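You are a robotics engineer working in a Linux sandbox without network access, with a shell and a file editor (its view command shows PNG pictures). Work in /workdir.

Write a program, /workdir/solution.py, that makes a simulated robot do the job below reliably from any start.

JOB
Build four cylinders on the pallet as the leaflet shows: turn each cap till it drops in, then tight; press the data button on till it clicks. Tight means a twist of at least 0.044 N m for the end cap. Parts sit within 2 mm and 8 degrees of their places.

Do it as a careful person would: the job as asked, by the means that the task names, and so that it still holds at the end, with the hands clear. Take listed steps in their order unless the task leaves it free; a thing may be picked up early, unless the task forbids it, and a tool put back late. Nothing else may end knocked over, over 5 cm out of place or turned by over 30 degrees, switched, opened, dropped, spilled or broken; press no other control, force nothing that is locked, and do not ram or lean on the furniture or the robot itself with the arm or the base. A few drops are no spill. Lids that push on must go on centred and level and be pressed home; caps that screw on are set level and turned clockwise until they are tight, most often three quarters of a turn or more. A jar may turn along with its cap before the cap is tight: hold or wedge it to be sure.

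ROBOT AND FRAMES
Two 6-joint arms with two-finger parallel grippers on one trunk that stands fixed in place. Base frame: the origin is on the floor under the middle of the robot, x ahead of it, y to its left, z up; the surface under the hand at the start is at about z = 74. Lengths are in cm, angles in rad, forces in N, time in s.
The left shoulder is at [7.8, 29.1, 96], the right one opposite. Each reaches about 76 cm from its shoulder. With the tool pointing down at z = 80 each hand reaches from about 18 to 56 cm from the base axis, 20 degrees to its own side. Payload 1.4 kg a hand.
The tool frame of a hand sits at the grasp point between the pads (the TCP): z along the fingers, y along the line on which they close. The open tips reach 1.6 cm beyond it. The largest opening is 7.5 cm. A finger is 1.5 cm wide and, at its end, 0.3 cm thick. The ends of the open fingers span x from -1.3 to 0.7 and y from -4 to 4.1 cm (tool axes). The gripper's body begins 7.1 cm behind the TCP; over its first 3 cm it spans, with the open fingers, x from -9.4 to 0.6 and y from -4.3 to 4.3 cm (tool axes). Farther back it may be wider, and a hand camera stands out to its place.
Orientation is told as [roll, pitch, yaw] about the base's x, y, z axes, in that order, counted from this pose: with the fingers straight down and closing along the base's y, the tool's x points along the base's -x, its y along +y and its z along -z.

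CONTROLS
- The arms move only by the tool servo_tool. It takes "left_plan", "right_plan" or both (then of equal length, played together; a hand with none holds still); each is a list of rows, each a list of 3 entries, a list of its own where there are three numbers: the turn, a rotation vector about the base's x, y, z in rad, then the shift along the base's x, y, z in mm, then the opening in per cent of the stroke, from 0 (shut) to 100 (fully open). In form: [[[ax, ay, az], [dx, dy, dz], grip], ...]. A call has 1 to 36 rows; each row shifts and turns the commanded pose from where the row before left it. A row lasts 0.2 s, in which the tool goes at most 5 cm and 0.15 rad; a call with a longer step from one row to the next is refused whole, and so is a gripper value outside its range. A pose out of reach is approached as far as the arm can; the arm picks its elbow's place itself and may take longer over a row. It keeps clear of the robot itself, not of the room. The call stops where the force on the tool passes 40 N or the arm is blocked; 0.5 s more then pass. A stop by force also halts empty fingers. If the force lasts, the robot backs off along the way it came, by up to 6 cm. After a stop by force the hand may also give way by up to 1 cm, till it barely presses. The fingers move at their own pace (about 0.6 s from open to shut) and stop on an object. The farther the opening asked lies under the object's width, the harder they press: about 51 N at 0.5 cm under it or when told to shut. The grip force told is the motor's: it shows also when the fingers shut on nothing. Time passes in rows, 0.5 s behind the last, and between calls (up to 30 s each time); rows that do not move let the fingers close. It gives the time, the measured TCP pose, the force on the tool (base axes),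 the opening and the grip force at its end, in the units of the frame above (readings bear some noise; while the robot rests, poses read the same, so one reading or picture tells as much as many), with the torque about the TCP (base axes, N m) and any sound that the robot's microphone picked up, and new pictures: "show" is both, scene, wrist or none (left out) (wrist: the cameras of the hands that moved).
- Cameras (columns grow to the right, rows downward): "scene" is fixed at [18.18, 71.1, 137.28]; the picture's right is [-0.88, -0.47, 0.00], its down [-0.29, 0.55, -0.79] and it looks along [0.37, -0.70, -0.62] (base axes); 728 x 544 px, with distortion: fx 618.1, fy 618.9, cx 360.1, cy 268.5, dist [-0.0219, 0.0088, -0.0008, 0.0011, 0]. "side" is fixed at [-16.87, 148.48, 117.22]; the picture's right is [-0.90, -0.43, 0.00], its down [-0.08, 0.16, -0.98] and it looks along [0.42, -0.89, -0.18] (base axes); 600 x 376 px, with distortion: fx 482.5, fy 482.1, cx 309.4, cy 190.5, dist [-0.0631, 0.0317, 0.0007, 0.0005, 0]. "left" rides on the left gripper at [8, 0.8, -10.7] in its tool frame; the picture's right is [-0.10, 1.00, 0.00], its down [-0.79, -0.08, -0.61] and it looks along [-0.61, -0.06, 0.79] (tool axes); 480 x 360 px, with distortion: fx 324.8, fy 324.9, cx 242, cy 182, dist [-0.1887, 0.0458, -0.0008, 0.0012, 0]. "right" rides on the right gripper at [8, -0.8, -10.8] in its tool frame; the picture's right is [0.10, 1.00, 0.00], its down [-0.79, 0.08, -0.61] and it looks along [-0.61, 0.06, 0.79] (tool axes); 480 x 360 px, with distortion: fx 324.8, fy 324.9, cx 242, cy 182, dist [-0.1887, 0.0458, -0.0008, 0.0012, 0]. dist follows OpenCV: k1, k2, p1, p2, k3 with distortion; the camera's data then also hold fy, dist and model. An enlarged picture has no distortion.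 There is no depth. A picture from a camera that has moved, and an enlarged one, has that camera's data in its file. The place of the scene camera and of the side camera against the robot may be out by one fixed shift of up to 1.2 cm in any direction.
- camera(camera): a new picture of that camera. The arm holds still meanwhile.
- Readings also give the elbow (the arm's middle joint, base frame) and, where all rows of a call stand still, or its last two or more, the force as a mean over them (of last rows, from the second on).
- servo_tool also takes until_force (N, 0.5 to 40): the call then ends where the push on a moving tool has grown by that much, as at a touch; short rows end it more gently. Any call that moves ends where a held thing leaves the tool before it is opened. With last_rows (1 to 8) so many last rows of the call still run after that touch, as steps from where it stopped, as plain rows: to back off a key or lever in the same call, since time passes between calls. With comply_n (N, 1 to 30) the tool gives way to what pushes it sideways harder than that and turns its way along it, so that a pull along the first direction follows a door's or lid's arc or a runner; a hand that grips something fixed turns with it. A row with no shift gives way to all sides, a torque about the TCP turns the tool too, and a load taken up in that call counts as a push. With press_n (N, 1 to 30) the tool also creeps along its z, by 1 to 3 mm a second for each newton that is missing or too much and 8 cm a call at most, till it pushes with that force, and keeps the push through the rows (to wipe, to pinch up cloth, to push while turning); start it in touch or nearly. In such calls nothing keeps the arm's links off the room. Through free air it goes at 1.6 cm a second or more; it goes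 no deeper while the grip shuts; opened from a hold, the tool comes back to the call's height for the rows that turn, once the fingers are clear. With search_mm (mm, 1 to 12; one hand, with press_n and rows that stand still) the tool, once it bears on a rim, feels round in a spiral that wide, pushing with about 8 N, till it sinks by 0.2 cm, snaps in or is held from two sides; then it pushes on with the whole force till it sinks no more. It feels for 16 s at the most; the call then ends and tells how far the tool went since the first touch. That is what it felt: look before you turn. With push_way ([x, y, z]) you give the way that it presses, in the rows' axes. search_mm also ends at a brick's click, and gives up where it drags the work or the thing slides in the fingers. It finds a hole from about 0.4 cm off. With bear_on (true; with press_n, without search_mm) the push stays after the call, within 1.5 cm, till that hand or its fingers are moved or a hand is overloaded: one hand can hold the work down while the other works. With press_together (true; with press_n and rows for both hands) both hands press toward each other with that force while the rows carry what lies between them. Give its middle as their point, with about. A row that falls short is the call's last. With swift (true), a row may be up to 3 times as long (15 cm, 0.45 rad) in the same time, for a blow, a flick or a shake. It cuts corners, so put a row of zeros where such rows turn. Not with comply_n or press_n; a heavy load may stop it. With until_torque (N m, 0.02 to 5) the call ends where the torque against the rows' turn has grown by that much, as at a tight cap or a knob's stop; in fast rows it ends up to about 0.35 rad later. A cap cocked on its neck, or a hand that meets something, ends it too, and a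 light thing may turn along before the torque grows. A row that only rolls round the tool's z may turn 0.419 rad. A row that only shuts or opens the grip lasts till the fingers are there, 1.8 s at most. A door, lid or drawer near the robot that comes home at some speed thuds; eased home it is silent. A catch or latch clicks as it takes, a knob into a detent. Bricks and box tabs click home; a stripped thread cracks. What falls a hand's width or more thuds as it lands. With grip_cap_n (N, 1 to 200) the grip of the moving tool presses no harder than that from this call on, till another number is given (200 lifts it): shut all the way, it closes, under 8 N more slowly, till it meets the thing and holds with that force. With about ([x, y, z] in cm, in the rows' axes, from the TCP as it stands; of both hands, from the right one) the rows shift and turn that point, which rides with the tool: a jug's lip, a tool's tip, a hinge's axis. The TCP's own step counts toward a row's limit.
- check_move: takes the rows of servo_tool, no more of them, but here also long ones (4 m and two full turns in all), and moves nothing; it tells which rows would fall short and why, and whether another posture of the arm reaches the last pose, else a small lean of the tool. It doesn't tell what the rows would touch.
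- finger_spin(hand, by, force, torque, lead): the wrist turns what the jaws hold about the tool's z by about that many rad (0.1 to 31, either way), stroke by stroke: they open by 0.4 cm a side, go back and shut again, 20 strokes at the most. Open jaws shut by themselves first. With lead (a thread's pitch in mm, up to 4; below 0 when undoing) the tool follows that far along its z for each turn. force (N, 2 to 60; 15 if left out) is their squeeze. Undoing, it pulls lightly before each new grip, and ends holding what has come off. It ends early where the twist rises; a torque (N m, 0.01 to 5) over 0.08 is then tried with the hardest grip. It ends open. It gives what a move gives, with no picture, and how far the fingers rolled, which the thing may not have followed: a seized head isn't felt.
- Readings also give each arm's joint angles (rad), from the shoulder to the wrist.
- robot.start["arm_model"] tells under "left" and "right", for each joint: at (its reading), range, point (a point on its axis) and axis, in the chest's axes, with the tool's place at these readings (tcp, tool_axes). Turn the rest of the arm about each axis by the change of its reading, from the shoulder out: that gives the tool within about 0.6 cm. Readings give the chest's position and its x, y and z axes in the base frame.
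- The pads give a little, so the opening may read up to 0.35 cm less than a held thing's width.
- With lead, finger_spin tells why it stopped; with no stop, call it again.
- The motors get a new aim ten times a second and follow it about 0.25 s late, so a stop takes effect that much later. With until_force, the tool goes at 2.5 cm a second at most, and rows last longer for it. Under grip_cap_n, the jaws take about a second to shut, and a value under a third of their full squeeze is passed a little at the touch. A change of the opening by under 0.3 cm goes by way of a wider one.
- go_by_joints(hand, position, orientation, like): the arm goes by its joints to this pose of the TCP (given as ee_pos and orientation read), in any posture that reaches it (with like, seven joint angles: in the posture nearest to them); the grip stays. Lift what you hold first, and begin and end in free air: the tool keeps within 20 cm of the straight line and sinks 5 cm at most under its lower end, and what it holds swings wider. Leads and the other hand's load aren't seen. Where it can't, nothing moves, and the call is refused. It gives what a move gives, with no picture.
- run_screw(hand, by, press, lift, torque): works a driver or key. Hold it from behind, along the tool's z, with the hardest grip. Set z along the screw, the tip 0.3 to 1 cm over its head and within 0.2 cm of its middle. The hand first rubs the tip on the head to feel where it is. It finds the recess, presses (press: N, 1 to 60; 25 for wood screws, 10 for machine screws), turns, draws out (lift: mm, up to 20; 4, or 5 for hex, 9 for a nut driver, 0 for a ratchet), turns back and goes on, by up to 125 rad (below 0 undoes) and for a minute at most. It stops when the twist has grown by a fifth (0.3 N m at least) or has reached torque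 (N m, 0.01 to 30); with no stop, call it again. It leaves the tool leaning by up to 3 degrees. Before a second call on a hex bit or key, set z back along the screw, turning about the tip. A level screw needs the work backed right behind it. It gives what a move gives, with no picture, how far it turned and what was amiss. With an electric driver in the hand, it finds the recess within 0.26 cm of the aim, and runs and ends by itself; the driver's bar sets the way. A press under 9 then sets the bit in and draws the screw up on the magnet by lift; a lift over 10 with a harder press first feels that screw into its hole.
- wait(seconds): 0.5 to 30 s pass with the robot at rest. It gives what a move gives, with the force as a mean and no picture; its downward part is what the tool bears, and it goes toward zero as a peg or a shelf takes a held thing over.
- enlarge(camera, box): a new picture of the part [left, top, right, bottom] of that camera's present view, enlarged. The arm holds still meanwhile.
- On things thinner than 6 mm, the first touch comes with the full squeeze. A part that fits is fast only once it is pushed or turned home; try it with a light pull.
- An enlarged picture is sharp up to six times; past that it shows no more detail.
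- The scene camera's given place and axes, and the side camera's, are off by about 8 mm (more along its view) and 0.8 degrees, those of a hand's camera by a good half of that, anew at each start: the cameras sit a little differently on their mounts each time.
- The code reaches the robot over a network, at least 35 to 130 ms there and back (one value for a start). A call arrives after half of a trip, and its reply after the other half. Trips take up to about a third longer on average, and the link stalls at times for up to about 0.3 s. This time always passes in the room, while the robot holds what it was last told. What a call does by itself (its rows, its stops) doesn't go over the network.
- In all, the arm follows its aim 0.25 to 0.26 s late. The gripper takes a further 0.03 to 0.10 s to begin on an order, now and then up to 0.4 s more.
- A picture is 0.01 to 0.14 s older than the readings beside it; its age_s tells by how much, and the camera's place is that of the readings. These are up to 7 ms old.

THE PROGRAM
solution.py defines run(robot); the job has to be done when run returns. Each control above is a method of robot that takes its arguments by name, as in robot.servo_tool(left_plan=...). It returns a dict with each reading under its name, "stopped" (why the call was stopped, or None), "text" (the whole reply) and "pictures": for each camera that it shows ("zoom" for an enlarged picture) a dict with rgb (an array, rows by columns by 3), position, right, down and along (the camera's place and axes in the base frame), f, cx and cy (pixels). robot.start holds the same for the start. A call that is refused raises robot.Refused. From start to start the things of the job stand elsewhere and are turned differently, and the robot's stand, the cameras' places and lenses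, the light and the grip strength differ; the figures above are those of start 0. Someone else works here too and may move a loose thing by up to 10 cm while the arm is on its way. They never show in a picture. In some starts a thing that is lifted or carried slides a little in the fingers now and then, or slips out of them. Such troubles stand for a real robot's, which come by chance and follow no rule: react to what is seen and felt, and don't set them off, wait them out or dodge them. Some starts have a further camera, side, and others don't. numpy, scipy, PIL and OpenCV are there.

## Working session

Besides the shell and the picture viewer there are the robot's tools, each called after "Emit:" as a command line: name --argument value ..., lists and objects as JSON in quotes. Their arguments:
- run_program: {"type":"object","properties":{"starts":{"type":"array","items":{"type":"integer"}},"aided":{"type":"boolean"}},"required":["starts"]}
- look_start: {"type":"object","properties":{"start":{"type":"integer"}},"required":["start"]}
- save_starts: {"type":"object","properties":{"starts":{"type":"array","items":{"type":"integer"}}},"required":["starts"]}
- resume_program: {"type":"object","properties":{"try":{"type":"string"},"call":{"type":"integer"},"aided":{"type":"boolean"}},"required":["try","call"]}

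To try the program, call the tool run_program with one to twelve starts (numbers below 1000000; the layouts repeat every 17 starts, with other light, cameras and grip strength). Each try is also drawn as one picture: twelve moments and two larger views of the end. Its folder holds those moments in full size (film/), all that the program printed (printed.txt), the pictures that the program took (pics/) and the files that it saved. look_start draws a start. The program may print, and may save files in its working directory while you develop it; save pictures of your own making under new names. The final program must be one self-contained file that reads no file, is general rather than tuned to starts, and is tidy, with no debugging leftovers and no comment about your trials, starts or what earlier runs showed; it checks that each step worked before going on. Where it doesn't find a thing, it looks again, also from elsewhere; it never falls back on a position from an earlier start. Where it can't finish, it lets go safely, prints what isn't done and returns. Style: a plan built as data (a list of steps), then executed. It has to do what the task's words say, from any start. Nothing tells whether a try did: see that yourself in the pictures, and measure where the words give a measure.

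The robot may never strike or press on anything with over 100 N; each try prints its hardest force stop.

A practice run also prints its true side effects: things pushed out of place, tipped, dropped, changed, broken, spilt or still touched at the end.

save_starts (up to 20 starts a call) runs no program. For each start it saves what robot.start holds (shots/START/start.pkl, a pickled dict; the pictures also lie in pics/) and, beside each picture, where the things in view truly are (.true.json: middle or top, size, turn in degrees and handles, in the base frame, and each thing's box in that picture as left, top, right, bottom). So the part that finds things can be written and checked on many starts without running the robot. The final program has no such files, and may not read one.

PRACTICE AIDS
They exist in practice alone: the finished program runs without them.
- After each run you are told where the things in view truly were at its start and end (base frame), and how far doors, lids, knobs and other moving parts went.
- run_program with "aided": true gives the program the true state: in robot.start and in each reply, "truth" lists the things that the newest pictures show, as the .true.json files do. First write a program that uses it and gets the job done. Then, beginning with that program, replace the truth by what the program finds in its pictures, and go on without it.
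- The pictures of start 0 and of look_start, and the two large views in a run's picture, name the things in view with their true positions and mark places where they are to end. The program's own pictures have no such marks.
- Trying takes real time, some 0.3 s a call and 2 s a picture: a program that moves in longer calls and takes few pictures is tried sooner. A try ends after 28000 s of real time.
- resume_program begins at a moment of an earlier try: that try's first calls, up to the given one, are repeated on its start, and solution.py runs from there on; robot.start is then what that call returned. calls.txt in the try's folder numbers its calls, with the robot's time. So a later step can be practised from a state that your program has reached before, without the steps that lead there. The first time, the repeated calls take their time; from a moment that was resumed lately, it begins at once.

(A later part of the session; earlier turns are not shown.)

```bash
cd /workdir; cat src/c_hand.py; cat dev.py; cat build.py
```

```text
# --------------------------------------------------------------------------------------- hands

def hand_points(opening, sign):
    """Balls [x, y, z, radius] in the tool frame that stand for the fingers, body and camera."""
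    def line(a, b, count):
        return np.linspace(a, b, count)
    balls = [[[8.7, 0.9 * sign, -11.6, 2.0], [4.0, 0.0, -14.0, 2.0], [-4.4, 0.0, -14.0, 3.8]]]
    for s in (1, -1):
        y = s * (opening / 2 + 0.15)
        balls += [line([0.45, y, 1.45, 0.15], [0.3, y + s * 0.3, -1.1, 0.35], 5),
                  line([0.3, y + s * 0.3, -1.1, 0.35], [-0.2, y + s * 1.9, -6.4, 0.9], 6),
                  line([-0.55, y, 1.45, 0.15], [-4.7, y + s * 0.2, -3.0, 0.4], 8),
                  line([-4.7, y + s * 0.2, -3.0, 0.4], [-8.9, y + s * 0.4, -5.4, 0.6], 5),
                  line([0.0, s * 3.7, -7.7, 0.7], [-8.8, s * 3.7, -7.7, 0.7], 6)]
    return np.vstack(balls + [line([-8.8, -3.0, -7.7, 0.7], [-8.8, 3.0, -7.7, 0.7], 4)])


class Hand(Eye):
    """An arm with its gripper and camera. Its pose is the reading, put right by what it sees."""

    def __init__(self, robot, side):
        super().__init__(robot, side)
        self.sign = 1.0 if side == "left" else -1.0
        self.base = np.array(robot.start["chest position"]) + [6.0, 30.0 * self.sign, 0.0]
        self.skew, self.sag, self.mount = np.eye(3), 0.0, Pose()
        lens = self.camera
        self.note(robot.start)
        self.mount = self.pose.inv() @ lens
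        self.note(robot.start)
        self.opening = self.width
        self.kind, self.grip = None, None      # what it holds, and its pose in the tool frame

    def note(self, reply):
        self.reply = reply
        axes = Rotation.from_euler("xyz", reply[f"{self.name}_orientation"]).as_matrix() @ DOWNWARD
        self.pose = Pose(reply[f"{self.name}_ee_pos"] + UP * self.sag, axes @ self.skew)
        self.camera = self.pose @ self.mount
        self.width = reply[f"{self.name}_grip_width"]

    @property
    def part(self):
        return self.pose @ self.grip

    def solids(self):
        bodies = [solid(self.pose @ body, 0.04) for side in (1, -1)
                  for body in finger_corners(side, self.width)]
        return bodies + ([self.kind.hull(self.part, 0.04)] if self.kind else [])

    def level(self, seen, z):
        turn = turn_onto(seen.axis, UP)
        upright = seen.turned(turn, self.pose.p)
        self.skew = rot(rotvec(self.skew @ self.pose.R.T @ turn @ self.pose.R))
        self.sag += z - upright.p[2]
        self.note(self.reply)
        return upright.shifted(UP * (z - upright.p[2]))

    def reaches(self, pose, spare=0.0):
        """Whether the joints can take the tool there, with `spare` cm of the arm's length left."""
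        wrist = pose @ [-4.4, 0.0, -16.65] - self.base
        out = unit(wrist * [1, 1, 0])
        lean = np.arctan2(pose.axis @ out, -pose.axis[2])
        far = wrist @ out - 2.0 - 7.38 * np.sin(lean)
        high = wrist[2] + 7.38 * np.cos(lean)
        span = np.hypot(far, high)
        if not 14.0 < span < 51.4 - spare:
            return False
        forearm = np.arctan2(high, far) - np.arccos((span ** 2 + 25.23 ** 2 - 26.4 ** 2) / (2 * span * 25.23))
        roll = wrap(yaw_and_lean(pose.R)[0] - bearing(out))
        return bool(forearm - lean < 0.22 - 0.03 * spare and abs(roll) < 1.85)

    def polar(self, pose):
        """A pose as distance from the arm's axis, bearing, height, yaw beyond the bearing, lean."""
        out = pose.p - self.base
        yaw, lean = yaw_and_lean(pose.R)
        return np.array([norm(out[:2]), bearing(out), pose.p[2], wrap(yaw - bearing(out)), lean])

    def from_polar(self, far, angle, z, yaw, lean):
        return Pose(self.base * [1, 1, 0] + far * heading(angle) + z * UP, tool_axes(angle + yaw, lean))

    def send(self, rows, **options):
        """Plays rows of (turn, shift in cm); returns why they were stopped, or None."""
        grip = float(np.clip(100 * self.opening / STROKE, 0, 100))
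        for first in range(0, len(rows), 36):
            plan = [[[float(a) for a in turn], [10 * float(d) for d in shift], grip]
                    for turn, shift in rows[first:first + 36]]
            self.note(self.robot.servo_tool(**{f"{self.name}_plan": plan}, **options))
            if self.reply["stopped"]:
                break
        return self.reply["stopped"]

    def move(self, *goals, pace=3.0, **options):
        """Goes through the poses in straight lines, at `pace` cm a row."""
        rows, here = [], self.pose
        for goal in goals:
            turn, shift = rotvec(goal.R @ here.R.T), goal.p - here.p
            if not (norm(shift) < 60.0 and TABLE - 3.0 < goal.p[2] < TABLE + 40.0):
                raise Trouble(f"the {self.name} arm was about to leave its work space")
            count = int(max(norm(shift) / pace, norm(turn) / (0.04 * pace))) + 1
            rows += [(turn / count, shift / count)] * count
            here = goal
        return self.send(rows, **options)

    def rest(self, rows=1, **options):
        return self.send([(np.zeros(3), np.zeros(3))] * rows, **options)

    def open(self, width, **options):
        self.opening = width
        self.rest(2, **options)

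    def travel(self, goal, opening=None):
        """Goes up, draws in, swings round, reaches out and comes down to the goal."""
        a, b = self.polar(self.pose), self.polar(goal)
        way = []
        if norm((goal.p - self.pose.p)[:2]) > 5.0:
            near = max(min(a[0], b[0], 44.0), 20.0) if abs(a[1] - b[1]) > 0.12 else min(a[0], b[0])
            stops = [a, np.r_[a[:2], max(a[2], CRUISE), a[3:]],
                     np.r_[min(a[0], near), a[1], max(a[2], CRUISE), a[3], min(a[4], max(b[4], 0.3))],
                     np.r_[min(b[0], near), b[1], max(b[2], CRUISE), b[3], min(b[4], max(a[4], 0.3))],
                     np.r_[b[:2], max(b[2], CRUISE), b[3:]]]
            for start, end in zip(stops, stops[1:]):
                count = int(np.abs((end - start) * [1, start[0], 1, 25, 25]).max() / 7 + 0.99)
                way += [self.from_polar(*stop) for stop in np.linspace(start, end, count + 1)[1:]]
        self.opening = self.opening if opening is None else opening
        stopped = self.move(*way, goal, pace=3.6)
        if not stopped and norm(goal.p - self.pose.p) > 0.6:
            stopped = self.move(goal)
        if stopped:
            raise Trouble(f"the {self.name} arm was stopped on its way: {stopped}")

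    def find_fingers(self):
        """Learns where the camera sits from the fingers' outlines at two openings."""
        views = []
        for width in (7.0, 2.0):
            self.open(width)
            shot = self.look(self.pose @ [0.6, 0.0, 0.0], self.width + 4.5)
            shot.camera = self.mount
            views.append((shot, shot.rgb, lambda eye, w=self.width: finger_outline(w), lambda pose: []))
        match = Match(Pose())
        for reach in (0.7, 0.2):
            match = fit(views, match.pose, Pose(), [0.5, 0.5, 0.5, 0.005, 0.005, 0.005], reach)
        if match.good(0.6):
            self.mount = match.pose.inv() @ self.mount
            self.note(self.reply)
        return match.good(0.6)


# ======================================================================= DEVELOPMENT ONLY
import pickle, base64, time, sys
class Watchdog(BaseException): pass
class Dev:
    most = 300; longest = 1500; began = time.monotonic()
    calls = CALL0; t = 0.0; log = open("log.txt", "w"); snaps = {}; fits = []; robot = None; truth = None
def f2(v, n=2): return str(np.round(np.asarray(v, float), n).tolist()).replace(" ", "")
def say(*a, loud=False):
    line = f"[{Dev.calls} {Dev.t:.0f}s] " + " ".join(f2(x) if isinstance(x, (np.ndarray, float, np.floating)) else str(x) for x in a)
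    Dev.log.write(line + "\n"); Dev.log.flush()
    if loud: print(line)
class Logged:
    def __init__(s, robot): s.r = robot; s.start = robot.start; s.Refused = robot.Refused; Dev.truth = robot.start.get("truth")
    def __getattr__(s, name):
        def call(**kw):
            if Dev.calls - CALL0 > Dev.most or time.monotonic() - Dev.began > Dev.longest: raise Watchdog("WATCHDOG")
            r = getattr(s.r, name)(**kw); Dev.calls += 1; Dev.t = r.get("t", Dev.t); Dev.truth = r.get("truth", Dev.truth)
            for h in ("left", "right"):
                if h + "_plan" in kw or kw.get("hand") == h:
                    p = kw.get(h + "_plan", [[[0] * 3] * 3]); extra = [l for l in r["text"].split("\n") if not l.startswith(("t:", "left_", "right_", "chest", "left j", "right j", "truth"))]
                    say("   ", h[0], len(p), "d", np.sum([x[1] for x in p], 0) / 10, "w", np.sum([x[0] for x in p], 0), "->", f2(r[h + "_ee_pos"]), "F", f2(r.get(h + "_mean force", r[h + "_force"]), 1), "T", f2(r[h + "_wrist_torque"]),
                        "g", r[h + "_grip_width"], r[h + "_grasp_force"], {k: v for k, v in kw.items() if "plan" not in k} or "", " | ".join(extra)[:400])
            if name == "enlarge": r["pictures"]["zoom"]["call"] = Dev.calls
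            return r
        return call
_shot_init = Shot.__init__
def _si(s, picture, camera): _shot_init(s, picture, camera); s.call = picture.get("call", 0)
Shot.__init__ = _si
def overlay(shot, name, *items, k=2):
    im = cv2.resize(shot.rgb, None, fx=k, fy=k).astype(np.uint8)[:, :, ::-1].copy()
    for outline, pose, solids, image in items:
        pts, px, n, c = visible_part(shot, outline, pose, solids)
        if len(px):
            d = nearest_edges(shot.rgb if image is None else image, px, n, c, 2.5)
            for a, e in zip(px, d): cv2.circle(im, tuple(int(q) for q in (a * k + (k - 1) / 2).round()), k, (255, 255, 0) if abs(e) < 1.1 else (255, 0, 255), -1)
    cv2.imwrite(f"o{shot.call:03d}_{name}.jpg", im)
_fit_part, _fit_pallet = fit_part, fit_pallet
def fit_part(shot, kind, guess, spread, radius, solids=()):
    m = _fit_part(shot, kind, guess, spread, radius, solids)
    say("  fit", shot.call, kind.name, m.pose.p, "moved", m.pose.p - guess.p, "tilt", f2(np.degrees(m.pose.axis[:2]), 1), "q", m.quality, m.samples)
    Dev.fits.append(dict(call=shot.call, kind=kind.name, cam=(shot.camera.p, shot.camera.R), pose=(m.pose.p, m.pose.R), guess=(guess.p, guess.R), spread=spread, radius=radius, solids=list(solids), q=m.quality))
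    if OVERLAYS: overlay(shot, kind.name.replace(" ", "_"), (kind.outline(m.pose.inv() @ shot.camera.p), m.pose, kind.solids(m.pose) + list(solids), None if kind.edges else shot.wire(m.pose.p)))
    return m
def fit_pallet(shots, filled, guess, spread, reach, solids=()):
    m = _fit_pallet(shots, filled, guess, spread, reach, solids); shot = shots[0]
    say("  fit", shot.call, "pallet", m.pose.p, "moved", m.pose.p - guess.p, "yaw", np.degrees(bearing(m.pose.R[:, 0])), "tilt", f2(np.degrees(m.pose.axis[:2]), 1), "q", m.quality, m.samples)
    Dev.fits.append(dict(call=shot.call, kind="pallet", cam=(shot.camera.p, shot.camera.R), pose=(m.pose.p, m.pose.R), guess=(guess.p, guess.R), spread=spread, radius=reach, solids=list(solids), q=m.quality, filled=[[k.name for k in f] for f in filled]))
    if OVERLAYS: overlay(shot, "pallet", (pallet_outline(filled, m.pose.inv() @ shot.camera.p), m.pose, pallet_solids(m.pose, filled) + list(solids), None))
    return m
def _pack(o):
    if isinstance(o, Kind): return ("K", o.name)
    if isinstance(o, Pose): return ("P", o.p, o.R)
    if isinstance(o, list): return [_pack(x) for x in o]
    if isinstance(o, tuple): return ("T", [_pack(x) for x in o])
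    if isinstance(o, dict): return {k: _pack(v) for k, v in o.items() if k not in ("robot", "reply", "hands", "scene") and not callable(v)}
    if o.__class__.__name__ == "Loose": return ("L", _pack(dict(o.__dict__)))
    return o
def _unpack(o):
    if isinstance(o, tuple):
        if o[0] == "K": return next(k for k in KINDS if k.name == o[1])
        if o[0] == "P": return Pose(o[1], o[2])
        if o[0] == "L": return Loose(**_unpack(o[1]))
        return tuple(_unpack(x) for x in o[1])
    if isinstance(o, list): return [_unpack(x) for x in o]
    if isinstance(o, dict): return {k: _unpack(v) for k, v in o.items()}
    return o
def snap(job, label=""):
    Dev.snaps[Dev.calls] = (label, _pack(dict(job.__dict__)), [_pack(dict(h.__dict__)) for h in job.hands]); say("SNAP", label)
    pickle.dump(Dev.snaps, open("snaps.pkl", "wb")); pickle.dump(Dev.fits, open("fits.pkl", "wb"))
def restore(cls, robot):
    label, j, hs = pickle.loads(base64.b64decode(STATE))
    job = cls.__new__(cls); job.__dict__.update(_unpack(j)); job.robot = robot; job.hands = []
    for d in hs:
        h = Hand.__new__(Hand); h.__dict__.update(_unpack(d)); h.robot = robot; job.hands.append(h)
    r = robot.r.wait(seconds=0.5); Dev.calls += 1
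    for h in job.hands: h.note(r)
    return job
"""build.py final | build.py exp.py [RUN CALL] [noov]"""
import sys,glob,pickle,base64
src=''.join(open(f).read() for f in sorted(glob.glob('/workdir/src/[a-z]_*.py')))
open('/workdir/solution.py','w').write('def run(robot): print("BUILD FAILED")\n'); a=sys.argv[1:]
ov='noov' not in a; a=[x for x in a if x!='noov']
if a[0]!='final':
    state,call='',0
    if len(a)>1:
        S=pickle.load(open(glob.glob(f'/workdir/runs/{a[1]}*/snaps.pkl')[0],'rb')); call=int(a[2]); state=base64.b64encode(pickle.dumps(S[call])).decode(); print('resume',S[call][0])
    src+=f'\nSTATE="{state}"\nCALL0={call}\nOVERLAYS={ov}\n'+open('/workdir/dev.py').read()+open(a[0]).read()
compile(src,'s','exec'); open('/workdir/solution.py','w').write(src)
```

```bash
cd /workdir; cat xlib.py; cat x4.py
```

```text
def pinch(lean): return np.array([0.3*np.clip(lean/0.35,-1,1),0,TIP_Z])
def grasp_pose(kind,place,yaw,lean):
    R=tool_axes(yaw,lean); return Pose(place+UP*(kind.height-kind.bite)-R@pinch(lean),R)
class X:
    def __init__(s,robot):
        s.robot=robot; s.hands=[Hand(robot,'left'),Hand(robot,'right')]; s.filled=[[] for _ in range(5)]
        T=robot.start['truth']; T=T['things'] if isinstance(T,dict) else T
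        s.T=[(t['name'],np.array(t['centre']),t['yaw']) for t in T]
        p=[t for t in s.T if 'pallet' in t[0]][0]; s.pallet=Pose([*p[1][:2],PLATE],rot(UP*np.radians(p[2])))
    def nearest(s,h,name):
        c=[i for i,t in enumerate(s.T) if name in t[0]]; i=min(c,key=lambda i:norm(s.T[i][1]-h.base-[32,0,-20])); return np.r_[s.T.pop(i)[1][:2],TABLE]
    def pick(s,h,kind,place,lean):
        yaw=bearing(place-h.base); g=grasp_pose(kind,place,yaw,lean); back=unit(UP-g.axis)
        h.travel(g.shifted(5*back),kind.width+2.0)
        for d in (1.0+kind.bite,None):
            shot=h.look(place+UP*kind.height/2,3+2.6*kind.radius+(4 if d else 0))
            if d:
                C=candidates(shot,kind,[(v-3,v+3) for v in place[:2]])
                if C: place=min(C,key=lambda c:norm(c-place))
            m=fit_part(shot,kind,Pose(place),[1,1,1,.04,.04,1] if d else [.3,.3,.3,.02,.02,1],0.9 if d else 0.5,h.solids())
            seen=h.level(m.pose,TABLE); place=seen.p; g=grasp_pose(kind,place,yaw,lean)
            h.move(g.shifted((d or 0)*back),pace=1.5)
        say('grasp err',h.pose.p-g.p)
        h.open(0,grip_cap_n=kind.squeeze); h.rest(3)
        h.grip=h.pose.inv()@seen; say('width',kind.name,h.width,loud=True)
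        h.move(h.pose.shifted(UP*3),pace=1.5); s.held(h,kind)
    def held(s,h,kind,shot=None):
        h.kind=None
        shot=shot or h.look(h.part@(UP*kind.height/2),3+2.6*kind.radius)
        m=fit_part(shot,kind,h.part,[.3,.3,.3,.05,.05,1],0.4,h.solids())
        h.grip=h.pose.inv()@m.pose; h.kind=kind; say('grip',h.grip@(UP*(kind.height-kind.bite)),h.grip.axis)
    def see(s,h,first=False):
        shot=h.look()
        if first:
            m=h.find_pallet(shot,s.filled,[(v-4,v+4) for v in s.pallet.p[:2]])
            if m.pose.R[:,0]@s.pallet.R[:,0]<0: m.pose=m.pose@Pose(R=rot(UP*PI))
        else: m=fit_pallet([shot],s.filled,s.pallet,[.5,.5,.5,.02,.02,.02],0.3,h.solids())
        s.pallet=h.level(m.pose,PLATE)
    def over(s,h,target):
        p=h.part; return h.pose.turned(turn_onto(p.axis,UP),p.p).shifted(target-p.p)
    def spot(s,i): return s.pallet@np.r_[POCKETS[i] if i<4 else (0,0),0.]
    def bring(s,h,i,z,lean):
        t=s.spot(i)+UP*(z+2.5); R=tool_axes(bearing(t-h.base),lean)
        h.travel(Pose(t-R@h.grip.p,R)); s.see(h,True)
        for gap in (0.8,0.3):
            h.move(s.over(h,s.spot(i)+UP*(z+gap)),pace=1.0); s.see(h); s.held(h,h.kind)
            say('off',h.part.p-s.spot(i),np.degrees(h.part.axis[:2]),loud=True)
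def barrel_seen(s,h,i,shot):
    k=s.filled[i][0]; g=Pose(s.spot(i)-UP*POCKET_DEPTH)
    extra=[drum(s.pallet,20,-3,0)]+([drum(g,0.45,0,2.8)] if len(s.filled[i])>1 else [])
    return fit_part(shot,k,g,[.1,.1,.1,.01,.01,1],0.2,h.solids()+extra).pose
def sight(s,h,i):
    s.see(h); shot=h.look(s.spot(i)+UP*2.0,7.5); b=barrel_seen(s,h,i,shot)
    say('barrel',b.p-s.spot(i))
    if h.kind: s.held(h,h.kind,shot); say(h.kind.name,'off',h.part.p-b.p,f2(np.degrees(h.part.axis[:2]),1),h.reply[h.name+'_force'],loud=True)
    return b
def bring2(s,h,i,lean,heights):
    t=s.spot(i)+UP*4.5; R=tool_axes(bearing(t-h.base),lean)
    h.travel(Pose(t-R@h.grip.p,R)); s.see(h,True); b=sight(s,h,i)
    for z in heights:
        h.move(s.over(h,b.p+UP*z),pace=0.5); b=sight(s,h,i)
def release(s,h,i):
    h.open(h.kind.width+0.8); h.rest(2); s.filled[i].append(h.kind); h.kind=None
    h.move(h.pose.shifted(UP*3),pace=1); sight(s,h,i)
def tr(near):
    T=Dev.truth; T=T['things'] if isinstance(T,dict) else T
    return ' '.join(f"{t['name'].split()[-1]} z{t['centre'][2]} y{t['yaw']:.0f} t{t['tilt']}"+str({k:v for k,v in t.items() if k not in('name','centre','size','yaw','tilt','foot_top_z','box')} or '') for t in T if norm(np.array(t['centre'][:2])-near[:2])<2.5 and ('cap' in t['name'] or 'barrel' in t['name']))
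def extra(h): return ' | '.join(l for l in h.reply['text'].split('\n') if not l.startswith(("t:", "left_", "right_", "chest", "left j", "right j", "truth")))[:250]
def cap_seen(s,h,i):
    s.see(h); shot=h.look(s.spot(i)+UP*2.0,7.5); g=Pose(s.spot(i)+UP*(2.1-POCKET_DEPTH))
    c=fit_part(shot,CAP,g,[.1,.1,.2,.02,.02,1],0.2,h.solids()).pose
    b=fit_part(shot,s.filled[i][0],Pose(s.spot(i)-UP*POCKET_DEPTH),[.1,.1,.1,.01,.01,1],0.2,h.solids()+[drum(s.pallet,20,-3,0),CAP.hull(c,.04)]).pose
    return c,b
def run(robot):
    robot=Logged(robot); s=restore(X,robot); h=s.hands[1]; i=s.i; lean=0.33; Dev.most=420
    CAP.bite=0.12; CAP.squeeze=40
    h.move(h.pose.shifted(UP*4)); s.pick(h,CAP,np.array([41.7,-29.7,74]),lean)
    bring2(s,h,i,lean,(3.3,)); D=[]
    def about(): return list(map(float,h.part.p-h.pose.p))
    def relyaw():
        T=Dev.truth; T=T['things'] if isinstance(T,dict) else T
        g=lambda n:[t for t in T if n in t['name'] and norm(np.array(t['centre'][:2])-s.spot(i)[:2])<2.5][0]
        return g('cap')['yaw']-g('barrel')['yaw'],g('cap')['centre'][2]
    def off():
        s.see(h); shot=h.look(s.spot(i)+UP*2.0,7.5); s.held(h,CAP,shot)
        b=fit_part(shot,WIDE_BARREL,Pose(s.spot(i)-UP*0.6),[.15,.15,.01,.003,.003,1],0.2,h.solids()+[drum(s.pallet,20,-3,0)]).pose
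        v=unit((b.p-h.camera.p)*[1,1,0]); A=np.array([v,np.cross(UP,v),UP]); return h.part.p-b.p,A
    Z=np.zeros(3); o,A=off()
    plan=[(155,0),(155,-.1),(155,.1),(155,.2),(155,-.2),(155,0),(155,.1),(155,0),(155,.1),(145,.05),(145,.05),(145,.05),(135,.05),(135,.05),(135,.05),(125,.05),(125,.05),(165,.05),(165,.05),(165,.05),(175,.05),(175,.05),(185,.05),(185,.05)]
    for ang,rad in plan:
        a=np.radians(ang-relyaw()[0]); n=int(abs(a)/.1)+1
        for k in range(3):
            h.send([(Z,UP*(3.3-o[2])/2)]*2+[(UP*a/n,Z)]*n+[(rotvec(turn_onto(h.part.axis,UP)),(rad*A[0]-o)*[1,1,0])]+[(Z,-UP*0.5)] if k==0 else [(Z,(rad*A[0]-o)*[1,1,0])],about=about()); o,A=off()
            if norm((o-rad*A[0])[:2])<0.1: break
        o0=A@o; h.send([(Z,-UP*(o[2]-1.9)/3)]*3); o,A=off()
        say(relyaw(),'hover',o0,'down',A@o,loud=True)
```

```bash
cd /workdir; tail -25 solution.py | cut -c1-200; grep -n "^CALL0" solution.py; cat kin.py
```

```text
    b=fit_part(shot,s.filled[i][0],Pose(s.spot(i)-UP*POCKET_DEPTH),[.1,.1,.1,.01,.01,1],0.2,h.solids()+[drum(s.pallet,20,-3,0),CAP.hull(c,.04)]).pose
    return c,b
def run(robot):
    robot=Logged(robot); s=restore(X,robot); h=s.hands[1]; i=s.i; lean=0.33; Dev.most=420
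    CAP.bite=0.12; CAP.squeeze=40
    h.move(h.pose.shifted(UP*4)); s.pick(h,CAP,np.array([41.7,-29.7,74]),lean)
    bring2(s,h,i,lean,(3.3,)); D=[]
    def about(): return list(map(float,h.part.p-h.pose.p))
    def relyaw():
        T=Dev.truth; T=T['things'] if isinstance(T,dict) else T
        g=lambda n:[t for t in T if n in t['name'] and norm(np.array(t['centre'][:2])-s.spot(i)[:2])<2.5][0]
        return g('cap')['yaw']-g('barrel')['yaw'],g('cap')['centre'][2]
    def off():
        s.see(h); shot=h.look(s.spot(i)+UP*2.0,7.5); s.held(h,CAP,shot)
        b=fit_part(shot,WIDE_BARREL,Pose(s.spot(i)-UP*0.6),[.15,.15,.01,.003,.003,1],0.2,h.solids()+[drum(s.pallet,20,-3,0)]).pose
        v=unit((b.p-h.camera.p)*[1,1,0]); A=np.array([v,np.cross(UP,v),UP]); return h.part.p-b.p,A
    Z=np.zeros(3); o,A=off()
    plan=[(155,0),(155,-.1),(155,.1),(155,.2),(155,-.2),(155,0),(155,.1),(155,0),(155,.1),(145,.05),(145,.05),(145,.05),(135,.05),(135,.05),(135,.05),(125,.05),(125,.05),(165,.05),(165,.05),(165,.05),
    for ang,rad in plan:
        a=np.radians(ang-relyaw()[0]); n=int(abs(a)/.1)+1
        for k in range(3):
            h.send([(Z,UP*(3.3-o[2])/2)]*2+[(UP*a/n,Z)]*n+[(rotvec(turn_onto(h.part.axis,UP)),(rad*A[0]-o)*[1,1,0])]+[(Z,-UP*0.5)] if k==0 else [(Z,(rad*A[0]-o)*[1,1,0])],about=about()); o,A=off()
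            if norm((o-rad*A[0])[:2])<0.1: break
        o0=A@o; h.send([(Z,-UP*(o[2]-1.9)/3)]*3); o,A=off()
        say(relyaw(),'hover',o0,'down',A@o,loud=True)
826:CALL0=118
import numpy as np
from scipy.spatial.transform import Rotation as Rot
DOWN=np.diag([-1.,1.,-1.])
def rot(v): return Rot.from_rotvec(v).as_matrix()
def logr(R): return Rot.from_matrix(R).as_rotvec()
def tool(yaw,lean): return rot([0,0,yaw])@rot([0,-lean,0])@DOWN
class Kin:
    def __init__(s,m,chest=(0,0,96)):
        k=[0,1,3,4,5,6]
        s.at=np.array(m['at'])[k]; s.rng=np.array(m['range'])[k]; s.pt=np.array(m['point'])[k]+chest
        s.ax=np.array(m['axis'])[k]; s.ax/=np.linalg.norm(s.ax,axis=1)[:,None]
        s.p=np.array(m['tcp'])+chest; s.R=Rot.from_matrix(np.array(m['tool_axes']).T).as_matrix()
    def fk(s,q,jac=False):
        R=np.eye(3);t=np.zeros(3);A=[];P=[]
        for i in range(6):
            A.append(R@s.ax[i]);P.append(R@s.pt[i]+t)
            Ri=rot(s.ax[i]*(q[i]-s.at[i])); t=t+R@(s.pt[i]-Ri@s.pt[i]); R=R@Ri
        p=R@s.p+t; R=R@s.R
        if not jac: return p,R
        A=np.array(A);P=np.array(P)
        return p,R,np.vstack([np.cross(A,p-P).T,A.T])
    def ik(s,p,R,q=None,n=60):
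        q=s.at.copy() if q is None else q.copy()
        for i in range(n):
            a,B,J=s.fk(q,True); e=np.r_[p-a,20*logr(R@B.T)]; J[3:]*=20
            if np.linalg.norm(e)<1e-3: return q
            d=np.linalg.solve(J.T@J+0.3*np.eye(6),J.T@e); d*=min(1,0.3/np.abs(d).max())
            q=np.clip(q+d,s.rng[:,0],s.rng[:,1])
        return q if np.linalg.norm(e)<0.02 else None
```

Emit:
resume_program --try "012_start1" --call 118 --aided true

```text
start 1: the program crashed; ended at 219 s after 208 calls; force stops 0; side effects: wj cap is still touched; wj barrel is still touched; picture: runs/022_start1/film.png
truly, at the start (base frame, cm): workpiece pallet middle [38.8, 2.5, 76.4], turned 180.0 degrees; wide-bore barrel middle [59.3, 31.4, 75.2], turned 114.0 degrees; large piston middle [27.4, 3.2, 75.1], turned -11.0 degrees; coil spring middle [41.3, -16.9, 74.8], turned -116.0 degrees; narrow-bore barrel middle [49.9, -1.1, 75.2], turned -154.0 degrees; small piston middle [31.2, 21.0, 75.1], turned -62.0 degrees; coil spring middle [24.6, 10.5, 74.8], turned -156.0 degrees; wide-bore barrel middle [39.2, 24.8, 75.2], turned 6.0 degrees; large piston middle [35.5, 16.1, 75.1], turned -171.0 degrees; coil spring middle [52.3, -24.5, 74.8], turned -53.0 degrees; narrow-bore barrel middle [31.3, 35.1, 75.2], turned 41.0 degrees; small piston middle [48.7, 14.5, 75.1], turned -66.0 degrees; coil spring middle [24.4, -4.3, 74.8], turned -3.0 degrees; end cap middle [41.7, -29.7, 74.4], turned 56.0 degrees; end cap middle [25.6, -10.3, 74.4], turned 16.0 degrees; end cap middle [27.9, -26.3, 74.4], turned 64.0 degrees
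truly, at the end (base frame, cm): workpiece pallet middle [38.8, 2.5, 76.4], turned -180.0 degrees; wide-bore barrel middle [59.3, 31.4, 75.2], turned 114.0 degrees; large piston middle [27.4, 3.2, 75.1], turned -11.0 degrees; coil spring middle [41.8, 7.8, 79.3], turned -52.0 degrees; narrow-bore barrel middle [49.9, -1.1, 75.2], turned -154.0 degrees; small piston middle [31.2, 21.0, 75.1], turned -62.0 degrees; coil spring middle [24.6, 10.5, 74.8], turned -156.0 degrees; wide-bore barrel middle [42.0, 8.0, 79.0], turned 11.0 degrees; large piston middle [42.0, 8.0, 79.1], turned -134.0 degrees; coil spring middle [52.3, -24.5, 74.8], turned -53.0 degrees; narrow-bore barrel middle [31.3, 35.1, 75.2], turned 41.0 degrees; small piston middle [48.7, 14.5, 75.1], turned -66.0 degrees; coil spring middle [24.4, -4.3, 74.8], turned -3.0 degrees; end cap middle [41.8, 8.1, 80.3], turned 142.0 degrees; end cap middle [25.6, -10.3, 74.4], turned 16.0 degrees; end cap middle [27.9, -26.3, 74.4], turned 64.0 degrees
er [0.13,-0.17,2.82] down [-0.07,-0.18,2.41]
[163 145s] (156.0, 80.1) hover [0.03,0.02,2.06] down [0.04,0.02,2.04]
[169 148s] (156.0, 80.1) hover [0.05,0.02,2.48] down [-0.0,0.02,2.1]
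[181 154s] (156.0, 80.8) hover [0.11,-0.02,2.84] down [0.13,-0.02,2.72]
[193 158s] (156.0, 80.7) hover [0.09,0.01,2.7] down [0.09,0.01,2.69]
[205 164s] (157.0, 80.7) hover [0.11,-0.0,2.7] down [0.1,-0.01,2.69]
[211 167s] (155.0, 80.7) hover [0.1,-0.0,2.7] down [0.08,-0.0,2.69]
[217 170s] (155.0, 80.7) hover [0.1,-0.0,2.7] down [0.1,-0.0,2.71]
[223 173s] (155.0, 80.7) hover [0.09,-0.0,2.7] down [0.09,-0.0,2.7]
[235 178s] (145.0, 80.7) hover [0.27,0.02,2.68] down [0.35,-0.06,2.68]
[247 183s] (145.0, 80.7) hover [0.27,0.03,2.68] down [0.34,-0.06,2.68]
[259 188s] (144.0, 80.7) hover [0.14,-0.02,2.68] down [0.42,0.06,2.68]
[271 194s] (135.0, 80.7) hover [0.5,0.07,2.66] down [0.49,0.04,2.65]
[283 199s] (135.0, 80.7) hover [0.33,-0.03,2.66] down [0.46,-0.08,2.65]
[295 204s] (135.0, 80.7) hover [0.48,-0.08,2.64] down [0.51,-0.08,2.64]
[307 209s] (126.0, 80.7) hover [0.43,-0.05,2.63] down [0.11,-0.01,2.63]
[313 213s] (122.0, 80.0) hover [0.1,-0.01,1.96] down [0.09,-0.0,1.97]
[325 219s] (131.0, 80.3) hover [-0.13,0.13,2.27] down [-0.22,0.08,2.26]
Traceback (most recent call last):
  File "solution.py", line 1000, in run
    h.send([(Z,UP*(3.3-o[2])/2)]*2+[(UP*a/n,Z)]*n+[(rotvec(turn_onto(h.part.axis,UP)),(rad*A[0]-o)*[1,1,0])]+[(Z,-UP*0.5)] if k==0 else [(Z,(rad*A[0]-o)*[1,1,0])],about=about()); o,A=off()
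    ~~~~~~^^^^^^^^^^^^^^^^^^^^^^^^^^^^^^^^^^^^^^^^^^^^^^^^^^^^^^^^^^^^^^^^^^^^^^^^^^^^^^^^^^^^^^^^^^^^^^^^^^^^^^^^^^^^^^^^^^^^^^^^^^^^^^^^^^^^^^^^^^^^^^^^^^^^^^^^^^^^^^^^^^^^^^^
  File "solution.py", line 765, in send
    self.note(self.robot.servo_tool(**{f"{self.name}_plan": plan}, **options))
              ~~~~~~~~~~~~~~~~~~~~~^^^^^^^^^^^^^^^^^^^^^^^^^^^^^^^^^^^^^^^^^^
  File "solution.py", line 846, in call
    r = getattr(s.r, name)(**kw); Dev.calls += 1; Dev.t = r.get("t", Dev.t); Dev.truth = r.get("truth", Dev.truth)
Refused: row 9 steps farther than a row can; nothing moved
```

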